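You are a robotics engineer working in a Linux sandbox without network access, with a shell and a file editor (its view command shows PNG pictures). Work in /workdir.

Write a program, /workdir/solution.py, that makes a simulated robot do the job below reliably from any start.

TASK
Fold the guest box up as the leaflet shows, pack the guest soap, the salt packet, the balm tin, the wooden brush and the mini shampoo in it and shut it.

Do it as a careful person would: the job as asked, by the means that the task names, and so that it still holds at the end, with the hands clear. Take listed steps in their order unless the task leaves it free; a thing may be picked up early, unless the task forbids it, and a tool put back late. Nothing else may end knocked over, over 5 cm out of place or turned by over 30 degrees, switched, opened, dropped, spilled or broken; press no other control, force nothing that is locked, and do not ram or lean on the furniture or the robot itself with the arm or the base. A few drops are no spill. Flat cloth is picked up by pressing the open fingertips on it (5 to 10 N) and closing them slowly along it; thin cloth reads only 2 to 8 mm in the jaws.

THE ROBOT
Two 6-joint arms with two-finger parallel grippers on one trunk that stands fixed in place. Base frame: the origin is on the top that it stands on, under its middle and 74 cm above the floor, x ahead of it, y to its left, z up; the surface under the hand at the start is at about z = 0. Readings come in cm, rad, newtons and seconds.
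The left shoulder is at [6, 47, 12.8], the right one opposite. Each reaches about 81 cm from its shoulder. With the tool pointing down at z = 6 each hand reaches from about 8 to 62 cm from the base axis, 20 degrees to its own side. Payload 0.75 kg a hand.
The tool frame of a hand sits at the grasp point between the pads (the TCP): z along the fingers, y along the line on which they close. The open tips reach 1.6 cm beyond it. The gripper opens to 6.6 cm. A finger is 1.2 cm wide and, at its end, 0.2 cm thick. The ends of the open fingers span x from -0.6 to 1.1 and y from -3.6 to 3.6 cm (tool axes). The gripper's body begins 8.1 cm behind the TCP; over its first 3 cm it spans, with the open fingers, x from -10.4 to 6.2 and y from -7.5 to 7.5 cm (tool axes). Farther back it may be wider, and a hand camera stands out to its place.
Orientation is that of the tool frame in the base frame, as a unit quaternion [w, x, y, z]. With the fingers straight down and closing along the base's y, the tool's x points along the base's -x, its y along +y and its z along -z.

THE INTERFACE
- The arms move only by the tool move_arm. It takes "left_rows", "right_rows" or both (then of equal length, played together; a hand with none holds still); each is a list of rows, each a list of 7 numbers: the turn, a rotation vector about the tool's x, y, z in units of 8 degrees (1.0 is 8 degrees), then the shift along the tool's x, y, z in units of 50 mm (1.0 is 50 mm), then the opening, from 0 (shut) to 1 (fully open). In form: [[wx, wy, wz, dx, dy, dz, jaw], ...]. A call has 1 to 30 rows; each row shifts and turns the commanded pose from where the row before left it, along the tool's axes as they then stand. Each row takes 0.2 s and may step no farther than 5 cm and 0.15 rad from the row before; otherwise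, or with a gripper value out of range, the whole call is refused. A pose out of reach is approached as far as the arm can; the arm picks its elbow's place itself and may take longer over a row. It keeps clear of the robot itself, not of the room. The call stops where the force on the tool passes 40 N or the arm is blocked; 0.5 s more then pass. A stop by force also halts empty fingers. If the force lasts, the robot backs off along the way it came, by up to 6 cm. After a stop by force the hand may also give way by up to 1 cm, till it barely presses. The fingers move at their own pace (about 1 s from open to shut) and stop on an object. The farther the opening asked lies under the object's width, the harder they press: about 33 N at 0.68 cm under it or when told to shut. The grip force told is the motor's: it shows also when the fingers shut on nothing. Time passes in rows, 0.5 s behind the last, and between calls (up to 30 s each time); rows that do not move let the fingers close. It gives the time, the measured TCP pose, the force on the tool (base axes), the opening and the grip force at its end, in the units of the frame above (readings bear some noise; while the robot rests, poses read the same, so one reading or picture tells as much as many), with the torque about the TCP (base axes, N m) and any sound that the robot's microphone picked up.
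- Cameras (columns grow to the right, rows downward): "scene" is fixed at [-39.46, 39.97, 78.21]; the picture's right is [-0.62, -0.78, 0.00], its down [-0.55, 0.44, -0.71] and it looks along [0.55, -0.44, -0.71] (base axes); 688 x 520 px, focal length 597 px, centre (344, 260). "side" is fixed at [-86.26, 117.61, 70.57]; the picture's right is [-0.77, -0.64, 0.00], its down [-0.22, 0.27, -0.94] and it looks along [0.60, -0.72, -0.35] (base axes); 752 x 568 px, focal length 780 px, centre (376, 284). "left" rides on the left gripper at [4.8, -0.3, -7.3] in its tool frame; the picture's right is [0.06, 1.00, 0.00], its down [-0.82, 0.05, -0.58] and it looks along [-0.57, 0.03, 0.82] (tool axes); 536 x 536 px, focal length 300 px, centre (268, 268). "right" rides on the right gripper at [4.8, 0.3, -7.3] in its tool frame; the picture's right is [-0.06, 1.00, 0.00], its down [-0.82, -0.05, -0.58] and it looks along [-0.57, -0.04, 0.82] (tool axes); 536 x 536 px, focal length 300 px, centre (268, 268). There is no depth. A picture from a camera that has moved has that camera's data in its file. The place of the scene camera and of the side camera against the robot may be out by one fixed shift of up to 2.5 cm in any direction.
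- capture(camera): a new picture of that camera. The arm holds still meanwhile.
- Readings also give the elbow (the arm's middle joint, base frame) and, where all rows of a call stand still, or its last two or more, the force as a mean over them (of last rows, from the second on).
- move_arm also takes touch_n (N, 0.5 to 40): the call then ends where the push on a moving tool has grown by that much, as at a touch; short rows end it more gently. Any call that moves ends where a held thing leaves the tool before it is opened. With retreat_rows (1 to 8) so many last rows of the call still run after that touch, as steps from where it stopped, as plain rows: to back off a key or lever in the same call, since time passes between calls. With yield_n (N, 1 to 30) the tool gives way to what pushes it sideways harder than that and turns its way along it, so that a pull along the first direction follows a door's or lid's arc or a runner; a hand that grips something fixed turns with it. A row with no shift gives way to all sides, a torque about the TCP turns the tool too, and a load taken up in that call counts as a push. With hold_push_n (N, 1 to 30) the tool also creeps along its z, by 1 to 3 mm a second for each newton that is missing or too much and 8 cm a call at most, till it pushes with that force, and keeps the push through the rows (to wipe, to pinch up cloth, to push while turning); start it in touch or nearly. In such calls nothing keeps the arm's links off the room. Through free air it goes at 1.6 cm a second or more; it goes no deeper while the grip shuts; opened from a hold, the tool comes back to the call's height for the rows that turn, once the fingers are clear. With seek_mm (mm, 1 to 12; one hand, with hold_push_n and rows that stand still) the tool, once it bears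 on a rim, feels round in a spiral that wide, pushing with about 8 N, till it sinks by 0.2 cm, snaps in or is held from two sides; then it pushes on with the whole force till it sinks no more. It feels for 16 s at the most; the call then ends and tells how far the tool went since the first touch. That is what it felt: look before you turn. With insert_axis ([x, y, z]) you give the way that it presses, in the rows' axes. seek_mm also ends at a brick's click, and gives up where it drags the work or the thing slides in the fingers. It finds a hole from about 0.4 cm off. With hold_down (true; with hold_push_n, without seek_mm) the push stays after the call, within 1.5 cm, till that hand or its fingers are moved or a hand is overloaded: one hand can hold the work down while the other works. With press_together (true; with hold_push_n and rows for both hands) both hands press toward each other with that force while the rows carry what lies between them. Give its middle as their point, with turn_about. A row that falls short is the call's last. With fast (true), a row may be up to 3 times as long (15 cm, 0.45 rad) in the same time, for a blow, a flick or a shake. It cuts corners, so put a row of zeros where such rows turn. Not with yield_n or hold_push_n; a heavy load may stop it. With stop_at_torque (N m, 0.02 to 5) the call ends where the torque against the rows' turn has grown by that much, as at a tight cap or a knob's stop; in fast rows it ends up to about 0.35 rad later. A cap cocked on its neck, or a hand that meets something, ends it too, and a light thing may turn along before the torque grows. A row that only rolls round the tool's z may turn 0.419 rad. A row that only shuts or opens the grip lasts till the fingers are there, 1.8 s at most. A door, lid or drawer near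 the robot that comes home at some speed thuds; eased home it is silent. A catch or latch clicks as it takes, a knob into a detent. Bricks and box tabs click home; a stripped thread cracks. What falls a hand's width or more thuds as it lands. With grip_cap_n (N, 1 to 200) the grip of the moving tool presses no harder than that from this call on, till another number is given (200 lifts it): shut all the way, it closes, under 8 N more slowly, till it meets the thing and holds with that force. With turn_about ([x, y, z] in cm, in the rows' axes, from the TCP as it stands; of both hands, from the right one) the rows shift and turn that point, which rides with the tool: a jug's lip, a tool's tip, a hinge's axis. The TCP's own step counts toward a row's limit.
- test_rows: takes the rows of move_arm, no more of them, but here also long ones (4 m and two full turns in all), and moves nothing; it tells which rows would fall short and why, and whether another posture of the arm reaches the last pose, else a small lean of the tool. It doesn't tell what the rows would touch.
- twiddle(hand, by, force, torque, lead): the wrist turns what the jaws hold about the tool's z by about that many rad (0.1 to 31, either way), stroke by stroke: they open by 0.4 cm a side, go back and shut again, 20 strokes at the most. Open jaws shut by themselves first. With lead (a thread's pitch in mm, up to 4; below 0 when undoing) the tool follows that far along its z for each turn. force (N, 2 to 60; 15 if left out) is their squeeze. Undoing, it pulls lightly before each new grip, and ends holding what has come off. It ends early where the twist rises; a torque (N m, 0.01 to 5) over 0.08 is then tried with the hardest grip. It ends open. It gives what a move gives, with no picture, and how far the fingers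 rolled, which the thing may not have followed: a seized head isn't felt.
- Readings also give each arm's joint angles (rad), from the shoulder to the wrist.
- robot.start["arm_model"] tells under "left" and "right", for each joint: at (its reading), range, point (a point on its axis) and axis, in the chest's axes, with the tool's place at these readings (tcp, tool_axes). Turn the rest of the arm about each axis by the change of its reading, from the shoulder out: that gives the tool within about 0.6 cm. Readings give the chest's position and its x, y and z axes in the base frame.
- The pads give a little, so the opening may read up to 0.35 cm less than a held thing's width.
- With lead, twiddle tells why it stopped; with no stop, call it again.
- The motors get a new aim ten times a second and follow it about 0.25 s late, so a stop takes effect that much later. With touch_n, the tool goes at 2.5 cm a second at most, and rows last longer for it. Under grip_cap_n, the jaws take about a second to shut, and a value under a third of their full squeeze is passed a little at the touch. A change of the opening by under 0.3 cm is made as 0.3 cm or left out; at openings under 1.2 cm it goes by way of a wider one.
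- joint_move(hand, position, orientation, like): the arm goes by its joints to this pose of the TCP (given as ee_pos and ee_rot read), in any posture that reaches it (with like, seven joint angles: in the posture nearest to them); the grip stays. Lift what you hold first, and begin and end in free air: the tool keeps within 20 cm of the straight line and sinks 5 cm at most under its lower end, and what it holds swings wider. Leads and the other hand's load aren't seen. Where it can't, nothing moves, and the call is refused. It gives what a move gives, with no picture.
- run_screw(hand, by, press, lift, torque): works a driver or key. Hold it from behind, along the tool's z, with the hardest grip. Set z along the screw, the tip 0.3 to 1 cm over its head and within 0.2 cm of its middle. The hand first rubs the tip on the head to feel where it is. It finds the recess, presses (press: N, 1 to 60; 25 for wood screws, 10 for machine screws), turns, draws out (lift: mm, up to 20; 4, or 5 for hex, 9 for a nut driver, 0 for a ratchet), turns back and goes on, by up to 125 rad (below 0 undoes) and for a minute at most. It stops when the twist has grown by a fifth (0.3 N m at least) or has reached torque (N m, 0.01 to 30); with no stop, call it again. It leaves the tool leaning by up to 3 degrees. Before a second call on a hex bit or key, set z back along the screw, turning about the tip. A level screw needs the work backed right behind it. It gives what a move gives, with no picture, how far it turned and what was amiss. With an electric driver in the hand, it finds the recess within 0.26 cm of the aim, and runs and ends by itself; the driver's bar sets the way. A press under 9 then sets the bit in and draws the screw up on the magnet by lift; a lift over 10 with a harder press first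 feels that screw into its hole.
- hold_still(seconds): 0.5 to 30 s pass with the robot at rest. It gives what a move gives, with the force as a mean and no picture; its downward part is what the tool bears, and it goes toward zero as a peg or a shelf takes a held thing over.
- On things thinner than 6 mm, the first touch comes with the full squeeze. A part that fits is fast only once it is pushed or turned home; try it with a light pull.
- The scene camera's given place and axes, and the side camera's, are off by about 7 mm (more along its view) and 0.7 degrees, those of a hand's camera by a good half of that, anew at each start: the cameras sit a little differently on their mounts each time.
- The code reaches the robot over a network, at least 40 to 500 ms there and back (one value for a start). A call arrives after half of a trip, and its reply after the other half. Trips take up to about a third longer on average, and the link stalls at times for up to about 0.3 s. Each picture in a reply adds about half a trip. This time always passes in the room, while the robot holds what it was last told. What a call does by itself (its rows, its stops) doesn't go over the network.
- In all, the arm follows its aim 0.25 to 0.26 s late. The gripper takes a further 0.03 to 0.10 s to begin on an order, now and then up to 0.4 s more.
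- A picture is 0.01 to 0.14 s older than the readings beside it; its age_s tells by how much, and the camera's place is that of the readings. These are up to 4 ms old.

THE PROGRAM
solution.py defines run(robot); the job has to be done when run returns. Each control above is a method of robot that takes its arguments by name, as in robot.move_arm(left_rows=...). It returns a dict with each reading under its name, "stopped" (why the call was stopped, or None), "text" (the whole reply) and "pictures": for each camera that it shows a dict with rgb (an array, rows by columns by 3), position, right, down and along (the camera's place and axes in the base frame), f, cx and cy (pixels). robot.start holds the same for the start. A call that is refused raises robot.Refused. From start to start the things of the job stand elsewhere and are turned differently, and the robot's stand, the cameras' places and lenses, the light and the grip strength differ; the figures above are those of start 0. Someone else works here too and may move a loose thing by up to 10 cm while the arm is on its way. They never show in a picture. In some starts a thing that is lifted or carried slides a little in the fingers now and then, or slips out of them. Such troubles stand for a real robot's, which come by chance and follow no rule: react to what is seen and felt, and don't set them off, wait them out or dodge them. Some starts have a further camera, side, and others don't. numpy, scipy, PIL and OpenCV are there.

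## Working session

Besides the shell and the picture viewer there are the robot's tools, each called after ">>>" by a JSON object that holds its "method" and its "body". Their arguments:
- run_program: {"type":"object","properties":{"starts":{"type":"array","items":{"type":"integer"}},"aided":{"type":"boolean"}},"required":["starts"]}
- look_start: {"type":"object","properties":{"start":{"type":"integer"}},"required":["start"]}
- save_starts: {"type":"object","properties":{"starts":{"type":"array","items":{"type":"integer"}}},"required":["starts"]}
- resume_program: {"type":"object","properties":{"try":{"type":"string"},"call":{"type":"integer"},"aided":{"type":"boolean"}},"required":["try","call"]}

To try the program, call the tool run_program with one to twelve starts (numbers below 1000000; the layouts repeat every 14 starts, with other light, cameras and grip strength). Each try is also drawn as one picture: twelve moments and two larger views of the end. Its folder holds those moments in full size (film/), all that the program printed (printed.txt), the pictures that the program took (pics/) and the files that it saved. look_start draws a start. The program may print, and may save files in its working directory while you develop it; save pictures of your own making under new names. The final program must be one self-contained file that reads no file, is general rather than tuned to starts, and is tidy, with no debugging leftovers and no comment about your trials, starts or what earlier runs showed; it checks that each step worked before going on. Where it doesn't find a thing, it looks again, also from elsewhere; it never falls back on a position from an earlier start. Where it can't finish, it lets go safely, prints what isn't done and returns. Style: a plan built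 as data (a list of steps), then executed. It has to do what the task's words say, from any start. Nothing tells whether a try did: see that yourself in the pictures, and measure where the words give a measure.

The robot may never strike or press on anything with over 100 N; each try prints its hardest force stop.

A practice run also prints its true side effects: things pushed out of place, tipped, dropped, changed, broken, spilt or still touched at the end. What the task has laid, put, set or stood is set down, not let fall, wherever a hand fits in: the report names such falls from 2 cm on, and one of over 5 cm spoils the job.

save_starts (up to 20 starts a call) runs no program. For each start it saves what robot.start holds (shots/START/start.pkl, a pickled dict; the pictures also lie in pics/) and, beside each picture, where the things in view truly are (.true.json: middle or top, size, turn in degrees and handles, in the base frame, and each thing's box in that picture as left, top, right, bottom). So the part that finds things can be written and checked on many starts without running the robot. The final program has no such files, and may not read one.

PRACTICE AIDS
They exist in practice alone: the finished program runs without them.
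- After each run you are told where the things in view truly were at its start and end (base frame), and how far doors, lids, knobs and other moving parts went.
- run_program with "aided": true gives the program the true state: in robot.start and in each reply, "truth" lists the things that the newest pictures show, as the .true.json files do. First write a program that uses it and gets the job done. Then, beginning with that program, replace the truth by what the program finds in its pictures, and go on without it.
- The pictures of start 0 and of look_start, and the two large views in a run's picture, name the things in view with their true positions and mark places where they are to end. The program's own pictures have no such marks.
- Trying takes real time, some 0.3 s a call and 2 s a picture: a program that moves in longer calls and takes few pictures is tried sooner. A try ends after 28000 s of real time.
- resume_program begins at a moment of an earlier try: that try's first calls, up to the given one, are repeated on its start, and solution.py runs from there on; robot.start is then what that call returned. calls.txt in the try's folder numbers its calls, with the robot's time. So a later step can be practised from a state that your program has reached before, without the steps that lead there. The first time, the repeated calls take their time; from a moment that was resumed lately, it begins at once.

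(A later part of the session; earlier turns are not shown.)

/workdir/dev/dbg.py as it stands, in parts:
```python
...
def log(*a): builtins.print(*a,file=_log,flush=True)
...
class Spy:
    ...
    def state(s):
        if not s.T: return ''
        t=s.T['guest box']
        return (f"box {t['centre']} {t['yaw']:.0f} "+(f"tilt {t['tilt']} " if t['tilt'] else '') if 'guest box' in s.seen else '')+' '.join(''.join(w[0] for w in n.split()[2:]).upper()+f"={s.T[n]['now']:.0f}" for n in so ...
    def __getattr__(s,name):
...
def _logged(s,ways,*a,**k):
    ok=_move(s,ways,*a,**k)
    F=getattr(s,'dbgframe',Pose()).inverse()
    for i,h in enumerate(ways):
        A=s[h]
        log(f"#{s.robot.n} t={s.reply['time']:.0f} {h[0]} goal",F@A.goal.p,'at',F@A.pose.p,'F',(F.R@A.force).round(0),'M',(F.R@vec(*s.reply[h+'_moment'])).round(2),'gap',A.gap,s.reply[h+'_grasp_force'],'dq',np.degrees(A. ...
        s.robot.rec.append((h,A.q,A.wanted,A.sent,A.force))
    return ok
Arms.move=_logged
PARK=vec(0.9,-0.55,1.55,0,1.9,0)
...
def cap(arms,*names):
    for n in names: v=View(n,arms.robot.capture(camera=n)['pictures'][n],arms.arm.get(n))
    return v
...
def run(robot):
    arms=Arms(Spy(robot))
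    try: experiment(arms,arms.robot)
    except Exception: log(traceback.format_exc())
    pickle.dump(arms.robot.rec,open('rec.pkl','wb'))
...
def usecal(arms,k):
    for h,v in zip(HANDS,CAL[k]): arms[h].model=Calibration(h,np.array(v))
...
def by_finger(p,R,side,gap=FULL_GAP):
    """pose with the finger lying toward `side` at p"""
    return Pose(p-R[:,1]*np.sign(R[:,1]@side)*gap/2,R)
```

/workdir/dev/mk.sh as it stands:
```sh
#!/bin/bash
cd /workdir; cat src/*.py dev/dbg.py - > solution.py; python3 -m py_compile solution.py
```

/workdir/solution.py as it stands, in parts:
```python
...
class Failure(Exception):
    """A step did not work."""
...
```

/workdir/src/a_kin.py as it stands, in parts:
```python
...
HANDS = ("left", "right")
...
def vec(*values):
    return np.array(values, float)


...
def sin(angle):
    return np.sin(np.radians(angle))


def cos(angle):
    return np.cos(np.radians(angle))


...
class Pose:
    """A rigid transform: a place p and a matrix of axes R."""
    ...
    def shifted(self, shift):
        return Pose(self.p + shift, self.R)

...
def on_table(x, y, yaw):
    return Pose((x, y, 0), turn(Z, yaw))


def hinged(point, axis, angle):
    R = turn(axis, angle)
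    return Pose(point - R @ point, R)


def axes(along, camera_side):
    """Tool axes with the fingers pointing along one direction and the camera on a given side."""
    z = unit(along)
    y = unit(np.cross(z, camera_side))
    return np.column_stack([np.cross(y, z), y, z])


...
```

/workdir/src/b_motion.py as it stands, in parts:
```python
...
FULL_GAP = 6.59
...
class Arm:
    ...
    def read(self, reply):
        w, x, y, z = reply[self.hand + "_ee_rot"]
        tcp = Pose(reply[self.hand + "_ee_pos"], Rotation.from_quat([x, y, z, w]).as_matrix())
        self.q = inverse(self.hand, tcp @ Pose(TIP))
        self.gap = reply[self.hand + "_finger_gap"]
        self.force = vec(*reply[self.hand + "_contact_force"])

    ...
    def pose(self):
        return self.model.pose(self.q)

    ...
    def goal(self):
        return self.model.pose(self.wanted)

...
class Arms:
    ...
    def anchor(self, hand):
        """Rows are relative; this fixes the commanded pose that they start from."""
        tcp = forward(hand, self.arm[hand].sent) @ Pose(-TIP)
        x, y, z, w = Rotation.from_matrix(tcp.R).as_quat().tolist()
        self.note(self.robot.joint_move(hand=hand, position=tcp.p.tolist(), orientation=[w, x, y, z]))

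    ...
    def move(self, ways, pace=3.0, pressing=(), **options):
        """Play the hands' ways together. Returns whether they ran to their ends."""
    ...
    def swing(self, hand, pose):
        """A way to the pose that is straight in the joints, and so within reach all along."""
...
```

>>> {"method": "resume_program", "body": {"try": "007_start0", "call": 25, "aided": true}}

```text
start 0: the program ran to its end; ended at 116 s after 21 calls; force stops 0; side effects: none; picture: runs/015_start0/film.png
truly, at the start (base frame, cm): guest box middle [6.9, -17.6, 0.2], turned -6.0 degrees; guest soap middle [36.8, -44.6, 1.1], turned 117.0 degrees; guest box inside top [6.9, -17.5, 0.3], turned -6.0 degrees; salt packet middle [38.5, 27.4, 1.1], turned -124.0 degrees; balm tin middle [25.6, -33.0, 1.0], turned 54.0 degrees; wooden brush middle [4.0, 30.7, 1.1], turned 99.0 degrees; mini shampoo middle [23.2, 28.4, 1.1], turned -113.0 degrees; guest box leaflet middle [38.9, -0.6, 13.3], turned -77.0 degrees; guest box right lid wing middle [20.5, 4.6, 0.2], turned to 0.0 degrees (shut 90.0, open 0.0); guest box right side middle [19.2, -18.9, 0.2], turned to 0.0 degrees (shut 90.0, open 0.0); guest box right front ear middle [18.0, -30.6, 0.2], turned to -0.0 degrees (shut 90.0, open 0.0); guest box right back ear middle [20.3, -7.2, 0.2], turned to 0.0 degrees (shut 90.0, open 0.0); guest box lid flap middle [10.3, 16.2, 0.2], turned to 0.0 degrees (shut 90.0, open 0.0); guest box lid middle [9.2, 5.4, 0.2], turned to 0.0 degrees (shut 90.0, open 0.0); pocket tissue pack middle [54.0, 37.0, 5.3], turned -98.0 degrees; guest box front wall middle [5.7, -29.4, 0.2], turned to -0.0 degrees (shut 90.0, open 0.0)
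truly, at the end (base frame, cm): guest box middle [8.0, -17.6, 0.2], turned -5.0 degrees; guest soap middle [36.8, -44.6, 1.1], turned 117.0 degrees; guest box inside top [8.0, -17.5, 0.3], turned -5.0 degrees; salt packet middle [38.5, 27.4, 1.1], turned -124.0 degrees; balm tin middle [25.6, -33.0, 1.0], turned 54.0 degrees; wooden brush middle [4.0, 30.7, 1.1], turned 99.0 degrees; mini shampoo middle [23.2, 28.4, 1.1], turned -113.0 degrees; guest box right side middle [20.2, -18.6, 0.2], turned to 0.1 degrees (shut 90.0, open 0.0); guest box right front ear middle [19.3, -30.3, 0.2], turned to 0.0 degrees (shut 90.0, open 0.0); guest box front wall middle [7.0, -29.4, 0.2], turned to 0.0 degrees (shut 90.0, open 0.0); guest box wall top middle [6.8, -32.4, 0.2], turned to -0.0 degrees (shut 90.0, open 0.0); guest box inner wall middle [6.5, -35.3, 0.2], turned to -0.0 degrees (shut 90.0, open 0.0); guest box right back ear middle [21.2, -6.9, 0.2], turned to 0.0 degrees (shut 90.0, open 0.0); guest box back wall middle [8.9, -5.9, 0.2], turned to 0.0 degrees (shut 90.0, open 0.0); guest box left side middle [-4.3, -16.7, 0.2], turned to 0.0 degrees (shut 90.0, open 0.0); guest box left front ear middle [-5.2, -28.4, 0.2], turned to 0.0 degrees (shut 90.0, open 0.0)
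truly, parts that move: guest box right lid wing turns from 90 (shut) to 0 (open) degrees: 0 at the start, 0 to 0 on the way, 0 at the end; guest box right side turns from 90 (shut) to 0 (open) degrees: 0 at the start, 0 to 13.6 on the way, 0.1 at the end; guest box right front ear turns from 90 (shut) to 0 (open) degrees: -0 at the start, -0 to -0 on the way, 0 at the end; guest box right back ear turns from 90 (shut) to 0 (open) degrees: 0 at the start, 0 to 0 on the way, 0 at the end; guest box lid flap turns from 90 (shut) to 0 (open) degrees: 0 at the start, 0 to 0 on the way, 0 at the end; guest box lid turns from 90 (shut) to 0 (open) degrees: 0 at the start, 0 to 0 on the way, 0 at the end; guest box front wall turns from 90 (shut) to 0 (open) degrees: -0 at the start, -0 to -0 on the way, 0 at the end; guest box wall top turns from 90 (shut) to 0 (open) degrees: -0 at the start, -0 to -0 on the way, -0 at the end
```

```bash
cd /workdir && cut -c1-220 runs/015_start0/log.txt
```

```text
#3 t=86 r goal [12.04 -4.    0.89] at [12.06 -4.08  0.99] F [0. 1. 2.] M [-0.05  0.02 -0.02] gap 6.59 0.0 dq [-0.2 -0.3  0.1  0.1  0.1  0. ] box [6.9, -17.6, 0.2] -6 
#4 t=88 r goal [12.04 -4.   -0.31] at [11.99 -4.04  0.1 ] F [-1. -4. 19.] M [-0.23  0.65  0.09] gap 6.59 0.2 dq [-0.1 -0.8 -0.1  0.2  0.8 -0.4] box [6.9, -17.6, 0.2] -6 
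#5 t=93 r goal [12.04 -4.   -0.31] at [11.82 -3.98  0.11] F [-0. -3. 23.] M [-0.23  0.85  0.03] gap 6.08 9.0 dq [ 0.1 -0.9  0.   0.5  0.7 -0.5] box [7.0, -17.6, 0.2] -6 
#6 t=94 r goal [12.04 -4.   -0.03] at [11.86 -3.96  0.29] F [-2. -3. 22.] M [-0.27  0.86  0.11] gap 6.06 9.1 dq [-0.2 -0.4 -0.3  1.1  1.  -1.3] box [7.0, -17.6, 0.2] -6 RS=4
#7 t=95 r goal [12.03 -4.    0.2 ] at [11.82 -3.98  0.5 ] F [-3. -5. 22.] M [-0.32  0.96  0.1 ] gap 6.06 8.1 dq [-0.2 -0.6 -0.1  1.2  0.6 -1.4] box [7.0, -17.6, 0.2] -6 RS=9
#8 t=96 r goal [12.   -4.    0.43] at [11.79 -3.97  0.72] F [-3. -5. 24.] M [-0.32  1.05  0.09] gap 6.04 7.0 dq [-0.1 -0.7 -0.1  1.1  0.4 -1.3] box [7.0, -17.6, 0.2] -6 RS=14
#9 t=97 r goal [11.94 -4.    0.71] at [11.73 -3.81  0.86] F [-2.  1.  6.] M [-0.1   0.17 -0.04] gap 4.5 0.6 dq [ 0.1 -0.3 -0.1  0.7 -0.1 -0.5] box [7.6, -17.6, 0.2] -5 
#10 t=99 r goal [11.86 -4.    0.99] at [11.7  -3.95  0.89] F [-1. -0.  2.] M [ 0.   -0.03  0.  ] gap 1.82 0.1 dq [ 0.   0.   0.1  0.4 -0.5 -0.2] box [8.0, -17.6, 0.2] -5 
#11 t=100 r goal [11.76 -4.    1.26] at [11.59 -3.91  1.25] F [-0.  0.  1.] M [0.06 0.03 0.02] gap 0.1 0.0 dq [-0.1 -0.2 -0.   0.8 -0.4 -0.6] box [8.0, -17.6, 0.2] -5 
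#12 t=101 r goal [11.64 -4.    1.52] at [11.44 -3.89  1.42] F [ 1. -0.  1.] M [0.04 0.06 0.04] gap 0.1 0.0 dq [-0.1 -0.1  0.1  0.6 -0.7 -0.2] box [8.0, -17.6, 0.2] -5 
#13 t=102 r goal [11.5  -4.    1.77] at [11.29 -4.01  1.64] F [ 1. -1.  0.] M [0.02 0.05 0.01] gap 0.1 0.0 dq [-0.1 -0.2  0.2  0.7 -0.7 -0.7] box [8.0, -17.6, 0.2] -5 
#14 t=102 r goal [11.33 -4.    2.  ] at [11.12 -4.05  1.81] F [0. 0. 1.] M [0.01 0.07 0.07] gap 0.1 0.0 dq [-0.1 -0.2  0.2  0.7 -0.7 -0.4] box [8.0, -17.6, 0.2] -5 
#15 t=103 r goal [11.15 -4.    2.21] at [10.89 -4.15  1.97] F [-1. -1.  1.] M [0.04 0.07 0.06] gap 0.1 0.0 dq [ 0.1 -0.3  0.4  0.7 -0.9 -0.5] box [8.0, -17.6, 0.2] -5 
#16 cap right box [8.0, -17.6, 0.2] -5 
#17 cap scene box [8.0, -17.6, 0.2] -5 
#18 t=106 r goal [11.15 -4.    2.95] at [10.93 -3.85  2.93] F [ 0. -1. -2.] M [0.09 0.03 0.06] gap 0.1 0.0 dq [ 0.2  0.1 -0.4  0.6  0.  -0.3] box [8.0, -17.6, 0.2] -5 
#19 t=107 r goal [11.15 -4.    2.95] at [10.9  -3.82  3.09] F [ 0. -1. -2.] M [ 0.    0.   -0.03] gap 6.59 0.1 dq [ 0.3 -0.1 -0.5  0.6  0.3 -0.1] box [8.0, -17.6, 0.2] -5 
#20 t=109 r goal [ 9.65 -4.    4.15] at [ 9.53 -3.92  4.17] F [ 0.  1. -2.] M [0.02 0.02 0.07] gap 6.59 0.0 dq [ 0.  -0.1 -0.3  0.4  0.  -0.2] box [8.0, -17.6, 0.2] -5 
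#21 t=116 r goal [ 9.65 -4.    4.15] at [ 9.47 -3.8   4.31] F [ 0.  1. -1.] M [0.01 0.04 0.01] gap 6.59 0.1 dq [ 0.1 -0.3 -0.4  0.4  0.1 -0.2] box [8.0, -17.6, 0.2] -5 
```

```bash
cd /workdir && dev/mk.sh <<'EOF'
def experiment(arms,spy):
    usecal(arms,0)
    for h in HANDS: arms.anchor(h)
    B=on_table(*spy.pose()); arms.dbgframe=B
    Rt=lambda t:B.R@axes((0,sin(t),-cos(t)),X)
    A=lambda y,z,t,gap=FULL_GAP:by_finger(B@vec(12,y,z),Rt(t),Y,gap)
    arms.move({'right':arms.swing('right',A(-8.5,4,2))+[A(-8.5,1,2)]})
    arms.move({'right':[A(-8.5,-0.2,2)]},pace=0.4)
    cap(arms,'right')
    arms.move({'right':[0.0]},grip_cap_n=10)
    g=arms['right'].gap; x=-8.5-(FULL_GAP-g)/2
    for t in (-5,-10,-20,-30,-40,-50):
        arms.move({'right':[A(x,-0.15-0.3*sin(t),t,g)]},pace=0.6,pressing=['right'])
    cap(arms,'right','scene')
    arms.move({'right':[A(x,1.0,-50,g)]},pace=0.6)
    arms.move({'right':[FULL_GAP]},grip_cap_n=200)
    arms.move({'right':[A(x+1.5,2,-50,g)]},pace=0.4)
    arms.move({'right':[None]*30})
EOF
```

```text
(no output)
```

>>> {"method": "resume_program", "body": {"try": "007_start0", "call": 25, "aided": true}}

```text
start 0: the program ran to its end; ended at 115 s after 18 calls; force stops 0; side effects: none; picture: runs/016_start0/film.png
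truly, at the start (base frame, cm): guest box middle [6.9, -17.6, 0.2], turned -6.0 degrees; guest soap middle [36.8, -44.6, 1.1], turned 117.0 degrees; guest box inside top [6.9, -17.5, 0.3], turned -6.0 degrees; salt packet middle [38.5, 27.4, 1.1], turned -124.0 degrees; balm tin middle [25.6, -33.0, 1.0], turned 54.0 degrees; wooden brush middle [4.0, 30.7, 1.1], turned 99.0 degrees; mini shampoo middle [23.2, 28.4, 1.1], turned -113.0 degrees; guest box leaflet middle [38.9, -0.6, 13.3], turned -77.0 degrees; guest box right lid wing middle [20.5, 4.6, 0.2], turned to 0.0 degrees (shut 90.0, open 0.0); guest box right side middle [19.2, -18.9, 0.2], turned to 0.0 degrees (shut 90.0, open 0.0); guest box right front ear middle [18.0, -30.6, 0.2], turned to -0.0 degrees (shut 90.0, open 0.0); guest box right back ear middle [20.3, -7.2, 0.2], turned to 0.0 degrees (shut 90.0, open 0.0); guest box lid flap middle [10.3, 16.2, 0.2], turned to 0.0 degrees (shut 90.0, open 0.0); guest box lid middle [9.2, 5.4, 0.2], turned to 0.0 degrees (shut 90.0, open 0.0); pocket tissue pack middle [54.0, 37.0, 5.3], turned -98.0 degrees; guest box front wall middle [5.7, -29.4, 0.2], turned to -0.0 degrees (shut 90.0, open 0.0)
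truly, at the end (base frame, cm): guest box middle [6.9, -17.6, 0.2], turned -6.0 degrees; guest soap middle [36.8, -44.6, 1.1], turned 117.0 degrees; guest box inside top [6.9, -17.4, 0.3], turned -6.0 degrees; salt packet middle [38.5, 27.4, 1.1], turned -124.0 degrees; balm tin middle [25.6, -33.0, 1.0], turned 54.0 degrees; wooden brush middle [4.0, 30.7, 1.1], turned 99.0 degrees; mini shampoo middle [23.2, 28.4, 1.1], turned -113.0 degrees; guest box right front ear middle [18.0, -30.2, 1.4], turned to 24.5 degrees (shut 90.0, open 0.0); guest box right side middle [19.2, -18.8, 0.2], turned to -0.0 degrees (shut 90.0, open 0.0); guest box front wall middle [5.7, -29.3, 0.2], turned to 0.1 degrees (shut 90.0, open 0.0); guest box wall top middle [5.5, -32.3, 0.2], turned to -0.0 degrees (shut 90.0, open 0.0); guest box inner wall middle [5.2, -35.2, 0.2], turned to -0.0 degrees (shut 90.0, open 0.0); guest box right back ear middle [20.3, -7.1, 0.2], turned to 0.0 degrees (shut 90.0, open 0.0); guest box back wall middle [8.1, -5.8, 0.2], turned to -0.1 degrees (shut 90.0, open 0.0); guest box left front ear middle [-6.5, -28.0, 0.2], turned to 0.0 degrees (shut 90.0, open 0.0); guest box left side middle [-5.3, -16.4, 0.2], turned to 0.0 degrees (shut 90.0, open 0.0)
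truly, parts that move: guest box right lid wing turns from 90 (shut) to 0 (open) degrees: 0 at the start, 0 to 0 on the way, 0 at the end; guest box right side turns from 90 (shut) to 0 (open) degrees: 0 at the start, -0.1 to 0 on the way, -0 at the end; guest box right front ear turns from 90 (shut) to 0 (open) degrees: -0 at the start, -0 to 52.4 on the way, 24.5 at the end; guest box right back ear turns from 90 (shut) to 0 (open) degrees: 0 at the start, 0 to 0 on the way, 0 at the end; guest box lid flap turns from 90 (shut) to 0 (open) degrees: 0 at the start, 0 to 0 on the way, 0 at the end; guest box lid turns from 90 (shut) to 0 (open) degrees: 0 at the start, 0 to 0 on the way, 0 at the end; guest box front wall turns from 90 (shut) to 0 (open) degrees: -0 at the start, -0 to 0.1 on the way, 0.1 at the end; guest box wall top turns from 90 (shut) to 0 (open) degrees: -0 at the start, -0 to -0 on the way, -0 at the end
```

```bash
cd /workdir && cut -c1-220 runs/016_start0/log.txt
```

```text
#3 t=88 r goal [ 12.   -11.79   0.89] at [ 11.98 -11.85   1.  ] F [1. 1. 0.] M [-0.06 -0.01 -0.01] gap 6.59 0.1 dq [ 0.1 -0.5  0.1 -0.1  0.1  0.2] box [6.9, -17.6, 0.2] -6 
#4 t=89 r goal [ 12.   -11.79  -0.31] at [ 11.95 -11.73   0.08] F [-5. -5. 23.] M [-0.61  0.1  -0.03] gap 6.59 0.0 dq [ 0.3 -1.1 -0.  -0.1  0.7  0.6] box [6.9, -17.6, 0.2] -6 
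#5 cap right box [6.9, -17.6, 0.2] -6 
#6 t=95 r goal [ 12.   -11.79  -0.31] at [ 11.95 -11.75   0.07] F [-5. -9. 30.] M [-0.08  0.   -0.13] gap 6.55 8.7 dq [ 0.3 -1.1 -0.  -0.1  0.6  0.6] box [6.9, -17.6, 0.2] -6 
#7 t=97 r goal [ 12.   -11.78   0.16] at [ 11.99 -11.63   0.44] F [-2. -4. 16.] M [ 0.55 -0.11 -0.02] gap 6.31 8.9 dq [-0.1 -1.1  0.3  0.4 -0.4 -0.3] box [6.9, -17.6, 0.2] -6 RFE=7
#8 t=98 r goal [ 12.   -11.75   0.47] at [ 11.97 -11.62   0.72] F [-2. -4. 16.] M [ 0.55 -0.06 -0.05] gap 6.29 7.7 dq [-0.1 -1.4  0.6  0.4 -0.8 -0.4] box [6.9, -17.6, 0.2] -6 RFE=12
#9 t=100 r goal [ 12.   -11.6    1.07] at [ 11.97 -11.61   1.24] F [ 1. -3. 13.] M [ 0.42 -0.05  0.01] gap 5.93 5.9 dq [ 0.  -0.9  0.4  0.  -0.3 -0. ] box [6.9, -17.6, 0.2] -6 RFE=22
#10 t=100 r goal [ 12.   -11.36   1.64] at [ 11.97 -11.46   1.73] F [-0. -1. 13.] M [ 0.39  0.02 -0.01] gap 5.72 9.0 dq [-0.3 -0.9  0.6  0.2 -0.5 -0.4] box [6.9, -17.6, 0.2] -6 RFE=32
#11 t=102 r goal [ 12.   -11.03   2.15] at [ 12.   -11.13   2.2 ] F [-2. -1. 13.] M [ 0.34 -0.04  0.06] gap 5.7 7.8 dq [-0.1 -0.4  0.4  0.  -0.2 -0.2] box [6.9, -17.6, 0.2] -6 RFE=42
#12 t=103 r goal [ 12.   -10.63   2.59] at [ 12.   -10.74   2.61] F [ 0. -1.  8.] M [ 0.23 -0.06  0.02] gap 5.64 8.6 dq [-0.2 -0.3  0.3  0.1 -0.2 -0.3] box [6.9, -17.6, 0.2] -6 RFE=52
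#13 cap right box [6.9, -17.6, 0.2] -6 RFE=52
#14 cap scene box [6.9, -17.6, 0.2] -6 RFE=52
   !! ['stopped in row 2 (right hand): the held thing left the tool; the commanded pose is now the measured one']
#15 t=106 r goal [ 11.97 -10.46   3.54] at [ 11.97 -10.46   3.54] F [ 0. -0. -2.] M [ 0.05 -0.    0.02] gap 4.41 0.1 dq [0. 0. 0. 0. 0. 0.] box [6.9, -17.6, 0.2] -6 RFE=24
#16 t=107 r goal [ 11.97 -10.46   3.54] at [ 11.96 -10.42   3.59] F [-0. -1. -2.] M [ 0.09 -0.02  0.02] gap 6.59 0.1 dq [ 0.  -0.1 -0.   0.  -0.  -0. ] box [6.9, -17.6, 0.2] -6 RFE=24
#17 t=108 r goal [12.   -9.13  4.51] at [12.03 -8.86  4.81] F [-1. -3.  1.] M [ 0.1  -0.03  0.03] gap 6.59 0.0 dq [-0.1 -0.8 -0.2  0.2 -0.1 -0.1] box [6.9, -17.6, 0.2] -6 RFE=24
#18 t=115 r goal [12.   -9.13  4.51] at [11.99 -8.82  4.83] F [-1. -2. -1.] M [ 0.1  -0.03  0.01] gap 6.59 0.0 dq [ 0.  -0.5 -0.5  0.2  0.3  0. ] box [6.9, -17.6, 0.2] -6 RFE=24
```

```bash
cd /workdir && dev/mk.sh <<'EOF'
def experiment(arms,spy):
    usecal(arms,0)
    for h in HANDS: arms.anchor(h)
    B=on_table(*spy.pose()); arms.dbgframe=B
    Rt=lambda t:B.R@axes((0,sin(t),-cos(t)),X)
    A=lambda y,z,t,gap=FULL_GAP:by_finger(B@vec(12,y,z),Rt(t),Y,gap)
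    R='right'
    arms.move({R:[A(-8.4,4,-20),A(-8.4,1,0)]})
    arms.move({R:[A(-8.4,-0.15,0)]},pace=0.4)
    arms.move({R:[(A(-8.4,-0.15,-10,5.6),5.6),(A(-8.4,-0.1,-20,5.0),5.0)]},pace=0.5,pressing=[R])
    arms.move({R:[(A(-8.4,-0.1,-10,g),g) for g in (4.5,4,3.5,3,2.5,2)]},pace=0.5,pressing=[R])
    def release():
        arms.move({R:[(A(-8.4,-0.1,0,3),3),(A(-8.4,-0.1,0,6),6)]},pace=0.5,pressing=[R])
    release()
    for t in (-5,-25,-45):
        arms.move({R:[(A(-8.4,-0.1,-5,g),g) for g in (5.5,5,4.5,4,3.5,3,2.5,2,1.5)]+[(A(-8.5,0.1,-5,0.3),0.3)]},pace=0.5,pressing=[R])
        arms.move({R:[A(-8.5,0.2,t,0.3)]},pace=0.5,pressing=[R])
        arms.move({R:[(A(-8.4,0.2,t,g),g) for g in (1.5,2,2.5,3,3.5,4,4.5)]},pace=0.5,pressing=[R])
    arms.move({R:[None]*30})
    cap(arms,'right')
EOF
```

```text
(no output)
```

>>> {"method": "resume_program", "body": {"try": "016_start0", "call": 43, "aided": true}}

```text
start 0: the program ran to its end; ended at 154 s after 18 calls; force stops 2, the hardest at 41 N; side effects: guest box right side is still touched; picture: runs/017_start0/film.png
truly, at the start (base frame, cm): guest box middle [6.9, -17.6, 0.2], turned -6.0 degrees; guest soap middle [36.8, -44.6, 1.1], turned 117.0 degrees; guest box inside top [6.9, -17.5, 0.3], turned -6.0 degrees; salt packet middle [38.5, 27.4, 1.1], turned -124.0 degrees; balm tin middle [25.6, -33.0, 1.0], turned 54.0 degrees; wooden brush middle [4.0, 30.7, 1.1], turned 99.0 degrees; mini shampoo middle [23.2, 28.4, 1.1], turned -113.0 degrees; guest box leaflet middle [38.9, -0.6, 13.3], turned -77.0 degrees; guest box right lid wing middle [20.5, 4.6, 0.2], turned to 0.0 degrees (shut 90.0, open 0.0); guest box right side middle [19.2, -18.9, 0.2], turned to 0.0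 degrees (shut 90.0, open 0.0); guest box right front ear middle [18.0, -30.6, 0.2], turned to -0.0 degrees (shut 90.0, open 0.0); guest box right back ear middle [20.3, -7.2, 0.2], turned to 0.0 degrees (shut 90.0, open 0.0); guest box lid flap middle [10.3, 16.2, 0.2], turned to 0.0 degrees (shut 90.0, open 0.0); guest box lid middle [9.2, 5.4, 0.2], turned to 0.0 degrees (shut 90.0, open 0.0); pocket tissue pack middle [54.0, 37.0, 5.3], turned -98.0 degrees; guest box front wall middle [5.7, -29.4, 0.2], turned to -0.0 degrees (shut 90.0, open 0.0)
truly, at the end (base frame, cm): guest box middle [7.6, -16.4, 0.2], turned -7.0 degrees; guest soap middle [36.8, -44.6, 1.1], turned 117.0 degrees; guest box inside top [7.6, -16.3, 0.3], turned -7.0 degrees; salt packet middle [38.5, 27.4, 1.1], turned -124.0 degrees; balm tin middle [25.6, -33.0, 1.0], turned 54.0 degrees; wooden brush middle [4.0, 30.7, 1.1], turned 99.0 degrees; mini shampoo middle [23.2, 28.4, 1.1], turned -113.0 degrees; guest box right front ear middle [18.4, -29.5, 0.7], turned to 10.4 degrees (shut 90.0, open 0.0); guest box right side middle [19.9, -17.9, 0.2], turned to 0.2 degrees (shut 90.0, open 0.0); guest box front wall middle [6.2, -28.2, 0.2], turned to 0.1 degrees (shut 90.0, open 0.0); guest box wall top middle [5.9, -31.1, 0.2], turned to -0.0 degrees (shut 90.0, open 0.0); guest box inner wall middle [5.5, -34.1, 0.2], turned to -0.0 degrees (shut 90.0, open 0.0); guest box right back ear middle [21.2, -6.2, 0.2], turned to -0.0 degrees (shut 90.0, open 0.0); guest box left front ear middle [-6.0, -26.6, 0.2], turned to 0.1 degrees (shut 90.0, open 0.0); guest box back wall middle [9.0, -4.7, 0.2], turned to -0.1 degrees (shut 90.0, open 0.0); guest box left side middle [-4.6, -15.0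, 0.2], turned to 0.0 degrees (shut 90.0, open 0.0)
truly, parts that move: guest box right lid wing turns from 90 (shut) to 0 (open) degrees: 0 at the start, 0 to 0 on the way, 0 at the end; guest box right side turns from 90 (shut) to 0 (open) degrees: 0 at the start, -0.1 to 0.2 on the way, 0.2 at the end; guest box right front ear turns from 90 (shut) to 0 (open) degrees: -0 at the start, -0 to 52.4 on the way, 10.4 at the end; guest box right back ear turns from 90 (shut) to 0 (open) degrees: 0 at the start, 0 to 0 on the way, -0 at the end; guest box lid flap turns from 90 (shut) to 0 (open) degrees: 0 at the start, 0 to 0 on the way, 0 at the end; guest box lid turns from 90 (shut) to 0 (open) degrees: 0 at the start, 0 to 0 on the way, 0 at the end; guest box front wall turns from 90 (shut) to 0 (open) degrees: -0 at the start, -0 to 0.2 on the way, 0.1 at the end; guest box wall top turns from 90 (shut) to 0 (open) degrees: -0 at the start, -0 to -0 on the way, -0 at the end
```

```bash
cd /workdir && cut -c1-220 runs/017_start0/log.txt
```

```text
#3 t=119 r goal [ 12.   -11.69   1.  ] at [ 12.04 -11.7    1.14] F [1. 2. 0.] M [-0.08  0.03  0.  ] gap 6.59 0.1 dq [ 0.2  0.  -0.4 -0.3  0.7  0.5] box [6.9, -17.6, 0.2] -6 RFE=24
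#4 t=120 r goal [ 12.   -11.7   -0.15] at [ 12.08 -11.63   0.19] F [-4. -6. 18.] M [ 0.36 -0.    0.07] gap 6.52 0.1 dq [-0.4 -0.9 -0.   0.4  0.3 -0.6] box [6.9, -17.6, 0.2] -6 RFE=24
#5 t=122 r goal [ 12.   -10.75   0.76] at [ 12.1  -11.24   1.17] F [ 0. -9. 22.] M [ 0.35  0.02 -0.05] gap 5.19 5.6 dq [-0.6 -1.4  0.7 -0.2  0.5 -0.3] box [7.0, -17.6, 0.2] -6 RFE=47
   !! ['stopped in row 7 (right hand): the force on the tool passed its limit at 41 N (the readings are from after the stop); the commanded pose is now the measured one']
#6 t=124 r goal [12.4  -9.78  1.32] at [12.4  -9.78  1.32] F [1. 0. 0.] M [-0.04  0.03 -0.01] gap 4.14 1.8 dq [0. 0. 0. 0. 0. 0.] box [7.3, -15.9, 0.2] -5 RFE=40
   !! ['stopped in row 2 (right hand): the force on the tool passed its limit at 40 N (the readings are from after the stop); the commanded pose is now the measured one']
#7 t=125 r goal [12.48 -9.65  1.54] at [12.48 -9.65  1.54] F [-1. -1.  5.] M [0.23 0.   0.01] gap 3.57 3.2 dq [0. 0. 0. 0. 0. 0.] box [7.4, -15.5, 0.2] -5 RFE=38
#8 t=129 r goal [12.   -8.65  0.11] at [12.29 -8.42  0.42] F [-2. -3. -1.] M [ 0.06 -0.04  0.  ] gap 0.25 0.5 dq [-0.1 -0.8  0.1 -0.5 -0.5 -0.1] box [7.4, -15.8, 0.2] -6 RFE=6
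#9 t=130 r goal [12.   -8.65  0.21] at [12.24 -8.36  0.47] F [-0. -2.  0.] M [ 0.08 -0.03  0.06] gap 0.25 0.1 dq [ 0.1 -0.6 -0.  -0.5 -0.5  0.1] box [7.4, -15.8, 0.2] -6 RFE=8
#10 t=132 r goal [ 12.   -10.64   0.4 ] at [ 12.17 -10.04   0.44] F [ 1.  3. -0.] M [-0.03  0.03  0.  ] gap 4.54 0.6 dq [ 0.5  0.7 -0.9 -0.3 -0.2  0.3] box [7.4, -16.3, 0.2] -7 RFE=5
#11 t=135 r goal [12.   -8.65  0.11] at [12.24 -8.44  0.41] F [-1. -3. -0.] M [ 0.08 -0.01  0.05] gap 0.38 0.1 dq [ 0.  -0.8  0.1 -0.5 -0.5  0.1] box [7.4, -16.4, 0.2] -7 RFE=10
#12 t=136 r goal [12.   -8.64  0.26] at [12.14 -8.28  0.56] F [-1. -2.  1.] M [0.07 0.02 0.  ] gap 0.38 0.1 dq [ 0.  -0.9  0.  -0.1 -0.5  0.3] box [7.4, -16.4, 0.2] -7 RFE=10
#13 t=139 r goal [ 12.   -10.44   1.15] at [12.22 -9.77  1.25] F [-0.  4.  2.] M [ 0.02  0.   -0.03] gap 4.52 0.4 dq [ 0.3  0.4 -1.  -0.3 -0.   0.3] box [7.5, -16.3, 0.2] -7 RFE=10
#14 t=142 r goal [12.   -8.65  0.11] at [12.23 -8.43  0.43] F [-1. -2.  1.] M [ 0.09 -0.04  0.03] gap 0.21 0.0 dq [ 0.2 -0.5 -0.2 -0.8  0.1  0.4] box [7.6, -16.5, 0.2] -7 RFE=10
#15 t=144 r goal [12.   -8.61  0.31] at [12.21 -8.17  0.56] F [-0. -3.  1.] M [ 0.06  0.02 -0.04] gap 0.21 0.0 dq [ 0.1 -0.9 -0.1 -0.3 -0.6  0. ] box [7.6, -16.5, 0.2] -7 RFE=10
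#16 t=147 r goal [12.   -9.99  1.79] at [12.2  -9.41  1.87] F [1. 4. 5.] M [-0.05  0.14 -0.07] gap 4.45 0.2 dq [ 0.3  0.6 -1.3 -0.4  0.5 -0.1] box [7.6, -16.4, 0.2] -7 RFE=10
#17 t=153 r goal [12.   -9.99  1.79] at [12.19 -9.43  1.88] F [1. 4. 4.] M [-0.02  0.1  -0.09] gap 4.46 0.2 dq [ 0.3  0.4 -1.1 -0.4  0.4  0. ] box [7.6, -16.4, 0.2] -7 RFE=10
#18 cap right box [7.6, -16.4, 0.2] -7 RFE=10
```

```bash
cd /workdir && python3 - <<'EOF'
s=open('dev/dbg.py').read()
a=s.index("        log(f\"#{s.robot.n} t=")
b=s.index("        s.robot.rec.append")
s=s[:a]+'''        f=lambda v,n:' '.join(f'{x:.{n}f}' for x in v)
        log(f"#{s.robot.n} {s.reply['time']:.0f}s {h[0]} at",f(F@A.pose.p,1),'err',f(F.R@(A.pose.p-A.goal.p),1),'F',f(F.R@A.force,0),*(['M',f(F.R@vec(*s.reply[h+'_moment']),2)] if getattr(s,'dbgM',0) else []),'gap',A.gap,round(s.reply[h+'_grasp_force']),s.robot.state() if i==0 else '')
'''+s[b:]
s=s.replace('''f"box {t['centre']} {t['yaw']:.0f} "''','''f"| {t['centre'][0]} {t['centre'][1]} {t['yaw']:.0f} "''')
open('dev/dbg.py','w').write(s)
EOF
dev/mk.sh <<'EOF'
def experiment(arms,spy):
    usecal(arms,0)
    for h in HANDS: arms.anchor(h)
    B=on_table(*spy.pose()); arms.dbgframe=B
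    Rt=lambda t:B.R@axes((0,sin(t),-cos(t)),X)
    A=lambda y,z,t,gap=FULL_GAP:by_finger(B@vec(12,y,z),Rt(t),Y,gap)
    R='right'
    arms.move({R:[A(-8.4,4,-20),A(-8.6,1,0)]})
    H=Pose(B@vec(3,11,0),axes((0,-0.7,-1),Y))
    arms.move({'left':[0.0]+arms.swing('left',H.shifted(Z*5))+[H.shifted(Z*1.5)]})
    arms.move({'left':[H.shifted(Z*0.3),H.shifted(vec(0,1.2,-1.9))]},pace=0.5)
    def T(th,r): return by_finger(B@vec(12,-8.83-r*cos(th)-0.3*sin(th),0.3+r*sin(th)-0.3*cos(th)),Rt(0),-Y)
    def E(th): return by_finger(B@vec(12,-8.83-6*cos(th)-0.3*sin(th),6*sin(th)-1.5),Rt(0),-Y)
    arms.move({R:[E(t) for t in range(25,76,5)]},pace=0.7)
    arms.move({R:[E(40).shifted(-Y)]},pace=0.7)
    lo=45
    for hi in (90,120,150,170):
        arms.move({R:[E(t) for t in range(lo,91,5)]+[T(t,4.3) for t in range(90,hi+1,10)]},pace=0.8)
        lo={90:50,120:65,150:70,170:70}[hi]
        arms.move({R:[T(t,4.3) for t in range(hi,90,-10)]+[E(90),E(lo).shifted(-Y)]},pace=0.8)
    arms.move({R:[None]*30})
    spy.hold_still(seconds=30); log(spy.state())
EOF
```

```text
(no output)
```

>>> {"method": "resume_program", "body": {"try": "016_start0", "call": 43, "aided": true}}

```text
start 0: the program ran to its end; ended at 192 s after 17 calls; force stops 0; side effects: none; picture: runs/018_start0/film.png
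truly, at the start (base frame, cm): guest box middle [6.9, -17.6, 0.2], turned -6.0 degrees; guest soap middle [36.8, -44.6, 1.1], turned 117.0 degrees; guest box inside top [6.9, -17.5, 0.3], turned -6.0 degrees; salt packet middle [38.5, 27.4, 1.1], turned -124.0 degrees; balm tin middle [25.6, -33.0, 1.0], turned 54.0 degrees; wooden brush middle [4.0, 30.7, 1.1], turned 99.0 degrees; mini shampoo middle [23.2, 28.4, 1.1], turned -113.0 degrees; guest box leaflet middle [38.9, -0.6, 13.3], turned -77.0 degrees; guest box right lid wing middle [20.5, 4.6, 0.2], turned to 0.0 degrees (shut 90.0, open 0.0); guest box right side middle [19.2, -18.9, 0.2], turned to 0.0 degrees (shut 90.0, open 0.0); guest box right front ear middle [18.0, -30.6, 0.2], turned to -0.0 degrees (shut 90.0, open 0.0); guest box right back ear middle [20.3, -7.2, 0.2], turned to 0.0 degrees (shut 90.0, open 0.0); guest box lid flap middle [10.3, 16.2, 0.2], turned to 0.0 degrees (shut 90.0, open 0.0); guest box lid middle [9.2, 5.4, 0.2], turned to 0.0 degrees (shut 90.0, open 0.0); pocket tissue pack middle [54.0, 37.0, 5.3], turned -98.0 degrees; guest box front wall middle [5.7, -29.4, 0.2], turned to -0.0 degrees (shut 90.0, open 0.0)
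truly, at the end (base frame, cm): guest box middle [6.8, -15.2, 0.2], turned -4.0 degrees; guest soap middle [36.8, -44.6, 1.1], turned 117.0 degrees; guest box inside top [6.8, -15.0, 0.3], turned -4.0 degrees; salt packet middle [38.5, 27.4, 1.1], turned -124.0 degrees; balm tin middle [25.6, -33.0, 1.0], turned 54.0 degrees; wooden brush middle [4.0, 30.7, 1.1], turned 99.0 degrees; mini shampoo middle [23.2, 28.4, 1.1], turned -113.0 degrees; guest box right front ear middle [18.3, -27.4, 1.4], turned to 25.2 degrees (shut 90.0, open 0.0); guest box back wall middle [7.6, -3.4, 0.2], turned to -0.0 degrees (shut 90.0, open 0.0); guest box right back ear middle [19.9, -4.3, 0.2], turned to 1.2 degrees (shut 90.0, open 0.0); guest box right side middle [19.1, -16.0, 0.2], turned to -0.0 degrees (shut 90.0, open 0.0); guest box front wall middle [6.0, -27.0, 0.2], turned to 0.0 degrees (shut 90.0, open 0.0); guest box wall top middle [5.8, -30.0, 0.2], turned to -0.0 degrees (shut 90.0, open 0.0); guest box lid middle [8.4, 7.9, 0.2], turned to 0.0 degrees (shut 90.0, open 0.0); guest box inner wall middle [5.6, -32.9, 0.2], turned to -0.0 degrees (shut 90.0, open 0.0); guest box left back ear middle [-4.7, -2.6, 0.2], turned to 1.3 degrees (shut 90.0, open 0.0)
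truly, parts that move: guest box right lid wing turns from 90 (shut) to 0 (open) degrees: 0 at the start, 0 to 0 on the way, 0 at the end; guest box right side turns from 90 (shut) to 0 (open) degrees: 0 at the start, 0 to 0 on the way, -0 at the end; guest box right front ear turns from 90 (shut) to 0 (open) degrees: -0 at the start, -0 to 39.7 on the way, 25.2 at the end; guest box right back ear turns from 90 (shut) to 0 (open) degrees: 0 at the start, 0 to 1.2 on the way, 1.2 at the end; guest box lid flap turns from 90 (shut) to 0 (open) degrees: 0 at the start, 0 to 0 on the way, 0 at the end; guest box lid turns from 90 (shut) to 0 (open) degrees: 0 at the start, 0 to 1.6 on the way, 0 at the end; guest box front wall turns from 90 (shut) to 0 (open) degrees: -0 at the start, -0 to 0.1 on the way, 0 at the end; guest box wall top turns from 90 (shut) to 0 (open) degrees: -0 at the start, -0 to -0 on the way, -0 at the end
```

```bash
cd /workdir && cut -c1-220 runs/018_start0/log.txt
```

```text
#3 119s r at 12.1 -11.9 1.2 err 0.1 0.0 0.2 F 1 2 0 gap 6.59 0 | 6.9 -17.6 -6 RFE=24
   !! ["left hand out of reach, approached as far as the arm can: row 23 (row 23: the arm would meet the robot's body; short by 1.1 cm and 0.0 rad)"]
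#4 124s l at 2.9 11.1 2.5 err 0.0 0.0 0.0 F 0 0 1 gap 0.0 26 | 6.9 -17.6 -6 RFE=24
   !! ["left hand out of reach, approached as far as the arm can: row 1 (row 1: the arm would meet the robot's body; short by 0.4 cm and 0.0 rad)"]
#5 125s l at 2.9 11.1 2.4 err 0.0 0.0 0.0 F 1 0 2 gap 0.0 26 | 6.9 -17.6 -6 RFE=24
#6 128s r at 12.1 -7.3 4.3 err 0.1 0.1 0.0 F -0 -2 -1 gap 6.59 0 | 6.8 -15.2 -4 tilt 3 BW=2 LBE=1 L=2 RFE=40
#7 130s r at 12.1 -11.2 2.4 err -0.0 0.1 0.0 F 0 2 -0 gap 6.59 0 | 6.8 -15.2 -4 LBE=1 RBE=1 RFE=25
#8 133s r at 12.0 -5.7 4.7 err 0.0 0.1 0.1 F -0 -0 -1 gap 6.59 0 | 6.8 -15.2 -4 LBE=1 RBE=1 RFE=25
#9 136s r at 12.0 -10.5 3.1 err -0.1 0.1 0.0 F 1 3 -1 gap 6.59 0 | 6.8 -15.2 -4 LBE=1 RBE=1 RFE=25
#10 139s r at 12.1 -3.6 4.3 err 0.1 0.1 0.1 F -0 -2 0 gap 6.59 0 | 6.8 -15.2 -4 LBE=1 RBE=1 RFE=25
#11 142s r at 12.1 -9.2 3.9 err 0.0 0.1 -0.0 F 1 3 -0 gap 6.59 0 | 6.8 -15.2 -4 LBE=1 RBE=1 RFE=25
#12 145s r at 12.0 -1.9 2.8 err 0.0 0.1 0.1 F -1 -3 1 gap 6.59 0 | 6.8 -15.2 -4 LBE=1 RBE=1 RFE=25
#13 148s r at 12.2 -8.8 4.1 err 0.1 0.1 -0.0 F 1 3 -0 gap 6.59 0 | 6.8 -15.2 -4 LBE=1 RBE=1 RFE=25
#14 152s r at 12.1 -1.4 1.3 err 0.1 -0.0 -0.0 F -0 -3 1 gap 6.59 0 | 6.8 -15.2 -4 LBE=1 RBE=1 RFE=25
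#15 155s r at 12.0 -8.8 4.0 err -0.1 0.0 -0.2 F 0 4 0 gap 6.59 0 | 6.8 -15.2 -4 LBE=1 RBE=1 RFE=25
#16 162s r at 12.0 -8.9 3.9 err -0.1 -0.1 -0.2 F 1 1 -1 gap 6.59 0 | 6.8 -15.2 -4 LBE=1 RBE=1 RFE=25
| 6.8 -15.2 -4 LBE=1 RBE=1 RFE=25
```

```bash
cd /workdir && python3 - <<'EOF'
s=open('dev/dbg.py').read()
s=s.replace("    return ok\nArms.move=_logged","    if not ok and getattr(s,'strict',True) and 'touch_n' not in k: raise Failure('stopped')\n    return ok\nArms.move=_logged")
s=s.replace("    except Exception: log(traceback.format_exc())","    except Failure as e: log('FAIL',e)\n    except Exception: log(traceback.format_exc())")
open('dev/dbg.py','w').write(s)
s=open('solution.py').read()
open('tmp/e.py','w').write(s[s.index('def experiment'):].replace('vec(3,11,0)','vec(5.5,11,0)'))
EOF
dev/mk.sh < tmp/e.py
```

```text
(no output)
```

>>> {"method": "resume_program", "body": {"try": "016_start0", "call": 43, "aided": true}}

```text
start 0: the program ran to its end; ended at 194 s after 17 calls; force stops 0; side effects: guest box back is still touched; picture: runs/019_start0/film.png
truly, at the start (base frame, cm): guest box middle [6.9, -17.6, 0.2], turned -6.0 degrees; guest soap middle [36.8, -44.6, 1.1], turned 117.0 degrees; guest box inside top [6.9, -17.5, 0.3], turned -6.0 degrees; salt packet middle [38.5, 27.4, 1.1], turned -124.0 degrees; balm tin middle [25.6, -33.0, 1.0], turned 54.0 degrees; wooden brush middle [4.0, 30.7, 1.1], turned 99.0 degrees; mini shampoo middle [23.2, 28.4, 1.1], turned -113.0 degrees; guest box leaflet middle [38.9, -0.6, 13.3], turned -77.0 degrees; guest box right lid wing middle [20.5, 4.6, 0.2], turned to 0.0 degrees (shut 90.0, open 0.0); guest box right side middle [19.2, -18.9, 0.2], turned to 0.0 degrees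 (shut 90.0, open 0.0); guest box right front ear middle [18.0, -30.6, 0.2], turned to -0.0 degrees (shut 90.0, open 0.0); guest box right back ear middle [20.3, -7.2, 0.2], turned to 0.0 degrees (shut 90.0, open 0.0); guest box lid flap middle [10.3, 16.2, 0.2], turned to 0.0 degrees (shut 90.0, open 0.0); guest box lid middle [9.2, 5.4, 0.2], turned to 0.0 degrees (shut 90.0, open 0.0); pocket tissue pack middle [54.0, 37.0, 5.3], turned -98.0 degrees; guest box front wall middle [5.7, -29.4, 0.2], turned to -0.0 degrees (shut 90.0, open 0.0)
truly, at the end (base frame, cm): guest box middle [6.9, -17.8, 0.2], turned -6.0 degrees; guest soap middle [36.8, -44.6, 1.1], turned 117.0 degrees; guest box inside top [7.0, -17.6, 0.3], turned -6.0 degrees; salt packet middle [38.5, 27.4, 1.1], turned -124.0 degrees; balm tin middle [25.6, -33.0, 1.0], turned 54.0 degrees; wooden brush middle [4.0, 30.7, 1.1], turned 99.0 degrees; mini shampoo middle [23.2, 28.4, 1.1], turned -113.0 degrees; guest box right front ear middle [18.3, -28.0, 3.1], turned to 85.7 degrees (shut 90.0, open 0.0); guest box back wall middle [8.1, -6.0, 0.2], turned to 0.0 degrees (shut 90.0, open 0.0); guest box right back ear middle [20.4, -7.3, 0.2], turned to 0.9 degrees (shut 90.0, open 0.0); guest box right side middle [19.2, -19.0, 0.2], turned to 0.1 degrees (shut 90.0, open 0.0); guest box lid middle [9.3, 5.3, 0.2], turned to 0.1 degrees (shut 90.0, open 0.0); guest box right lid wing middle [20.5, 4.5, 0.2], turned to 0.1 degrees (shut 90.0, open 0.0); guest box front wall middle [5.7, -29.5, 0.2], turned to 0.0 degrees (shut 90.0, open 0.0); guest box wall top middle [5.4, -32.5, 0.2], turned to -0.0 degrees (shut 90.0, open 0.0); guest box inner wall middle [5.1, -35.4, 0.2], turned to -0.0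 degrees (shut 90.0, open 0.0)
truly, parts that move: guest box right lid wing turns from 90 (shut) to 0 (open) degrees: 0 at the start, 0 to 0.1 on the way, 0.1 at the end; guest box right side turns from 90 (shut) to 0 (open) degrees: 0 at the start, 0 to 0.1 on the way, 0.1 at the end; guest box right front ear turns from 90 (shut) to 0 (open) degrees: -0 at the start, -0 to 165.5 on the way, 85.7 at the end; guest box right back ear turns from 90 (shut) to 0 (open) degrees: 0 at the start, 0 to 1 on the way, 0.9 at the end; guest box lid flap turns from 90 (shut) to 0 (open) degrees: 0 at the start, 0 to 0 on the way, 0 at the end; guest box lid turns from 90 (shut) to 0 (open) degrees: 0 at the start, 0 to 0.1 on the way, 0.1 at the end; guest box front wall turns from 90 (shut) to 0 (open) degrees: -0 at the start, -0 to 0.1 on the way, 0 at the end; guest box wall top turns from 90 (shut) to 0 (open) degrees: -0 at the start, -0 to -0 on the way, -0 at the end
```

```bash
cd /workdir && cut -c1-220 runs/019_start0/log.txt
```

```text
#3 119s r at 12.1 -11.9 1.2 err 0.1 0.0 0.2 F 1 2 0 gap 6.59 0 | 6.9 -17.6 -6 RFE=24
#4 124s l at 5.5 11.1 1.4 err -0.0 0.1 -0.1 F 1 0 1 gap 0.0 26 | 6.9 -17.6 -6 RFE=24
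#5 127s l at 5.5 10.9 0.5 err 0.1 -1.3 2.4 F -1 3 25 gap 0.0 26 | 6.9 -17.8 -6 RFE=24
#6 130s r at 12.1 -7.3 4.3 err 0.1 0.1 0.1 F -0 -3 -0 gap 6.59 0 | 6.9 -17.8 -6 RFE=76
#7 132s r at 12.1 -11.2 2.4 err -0.0 0.1 0.0 F 0 3 0 gap 6.59 0 | 6.9 -17.8 -6 RFE=36
#8 135s r at 12.1 -5.8 4.7 err 0.1 0.0 0.1 F -0 -2 -2 gap 6.59 0 | 6.9 -17.8 -6 RFE=92
#9 137s r at 12.0 -10.5 3.1 err -0.1 0.1 -0.0 F 0 3 -0 gap 6.59 0 | 6.9 -17.8 -6 RFE=46
#10 141s r at 12.1 -3.7 4.3 err 0.1 -0.0 0.1 F 0 -3 0 gap 6.59 0 | 6.9 -17.8 -6 LBE=1 RBE=1 RFE=119
#11 143s r at 12.1 -9.2 3.9 err 0.0 0.1 -0.0 F 1 2 0 gap 6.59 0 | 6.9 -17.8 -6 RBE=1 RFE=60
#12 147s r at 12.1 -1.9 2.8 err 0.1 0.1 0.1 F -1 -3 1 gap 6.59 0 | 6.9 -17.8 -6 LBE=1 RBE=1 RFE=147
#13 150s r at 12.2 -8.8 4.1 err 0.1 0.1 -0.0 F 1 3 -0 gap 6.59 0 | 6.9 -17.8 -6 RBE=1 RFE=75
#14 153s r at 12.1 -1.2 1.5 err 0.1 0.1 0.1 F -1 -2 2 gap 6.59 0 | 6.9 -17.8 -6 LBE=1 RBE=1 RFE=166
#15 157s r at 12.0 -8.8 4.0 err -0.1 0.0 -0.2 F 1 2 -0 gap 6.59 0 | 6.9 -17.8 -6 RBE=1 RFE=86
#16 163s r at 12.0 -9.0 4.0 err -0.1 -0.1 -0.2 F 1 2 0 gap 6.59 0 | 6.9 -17.8 -6 RBE=1 RFE=86
| 6.9 -17.8 -6 RBE=1 RFE=86
```

```bash
cd /workdir && dev/mk.sh <<'EOF'
def experiment(arms,spy):
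    usecal(arms,0); arms.dbgM=1
    R='right'; arms.anchor(R)
    B=on_table(*spy.pose()); arms.dbgframe=B
    side=lambda a:B@hinged(vec(9.64,0,0.15),-Y,a)
    G=Pose((12.5,-9.0,2.0),axes((-sin(25),0,-cos(25)),X))
    arms.move({R:[B@G.shifted(Z*2),B@G,0.0]+[None]*5},pace=1)
    for a in (10,20,35,50,65,50,35): arms.move({R:[side(a)@G]},pace=0.4)
    arms.move({R:[3.0,None,None,None,(side(35)@G).shifted(Z*8)]},pace=1)
    Rt=lambda t:B.R@axes((-sin(t),0,-cos(t)),-Y)
    def T(th,r): return by_finger(B@vec(9.64+r*cos(th)+0.3*sin(th),-4,0.3+r*sin(th)-0.3*cos(th)),Rt(0),X)
    def E(th): return by_finger(B@vec(9.64+5.3*cos(th)+0.15*sin(th),-4,5.3*sin(th)-1.5),Rt(0),X)
    arms.move({R:[FULL_GAP]+arms.swing(R,E(30).shifted(Z*8+X*0.7))+[E(30).shifted(X*0.7)]})
    for a in (45,60,75,90): arms.move({R:[E(a-10),E(a-5),E(a)]},pace=0.4)
    for a in (110,130,150,160,168,160,150,110): arms.move({R:[T(a,4.3)]},pace=0.4)
    arms.move({R:[E(90),E(60).shifted(X)]},pace=0.8)
    cap(arms,'scene')
EOF
```

```text
(no output)
```

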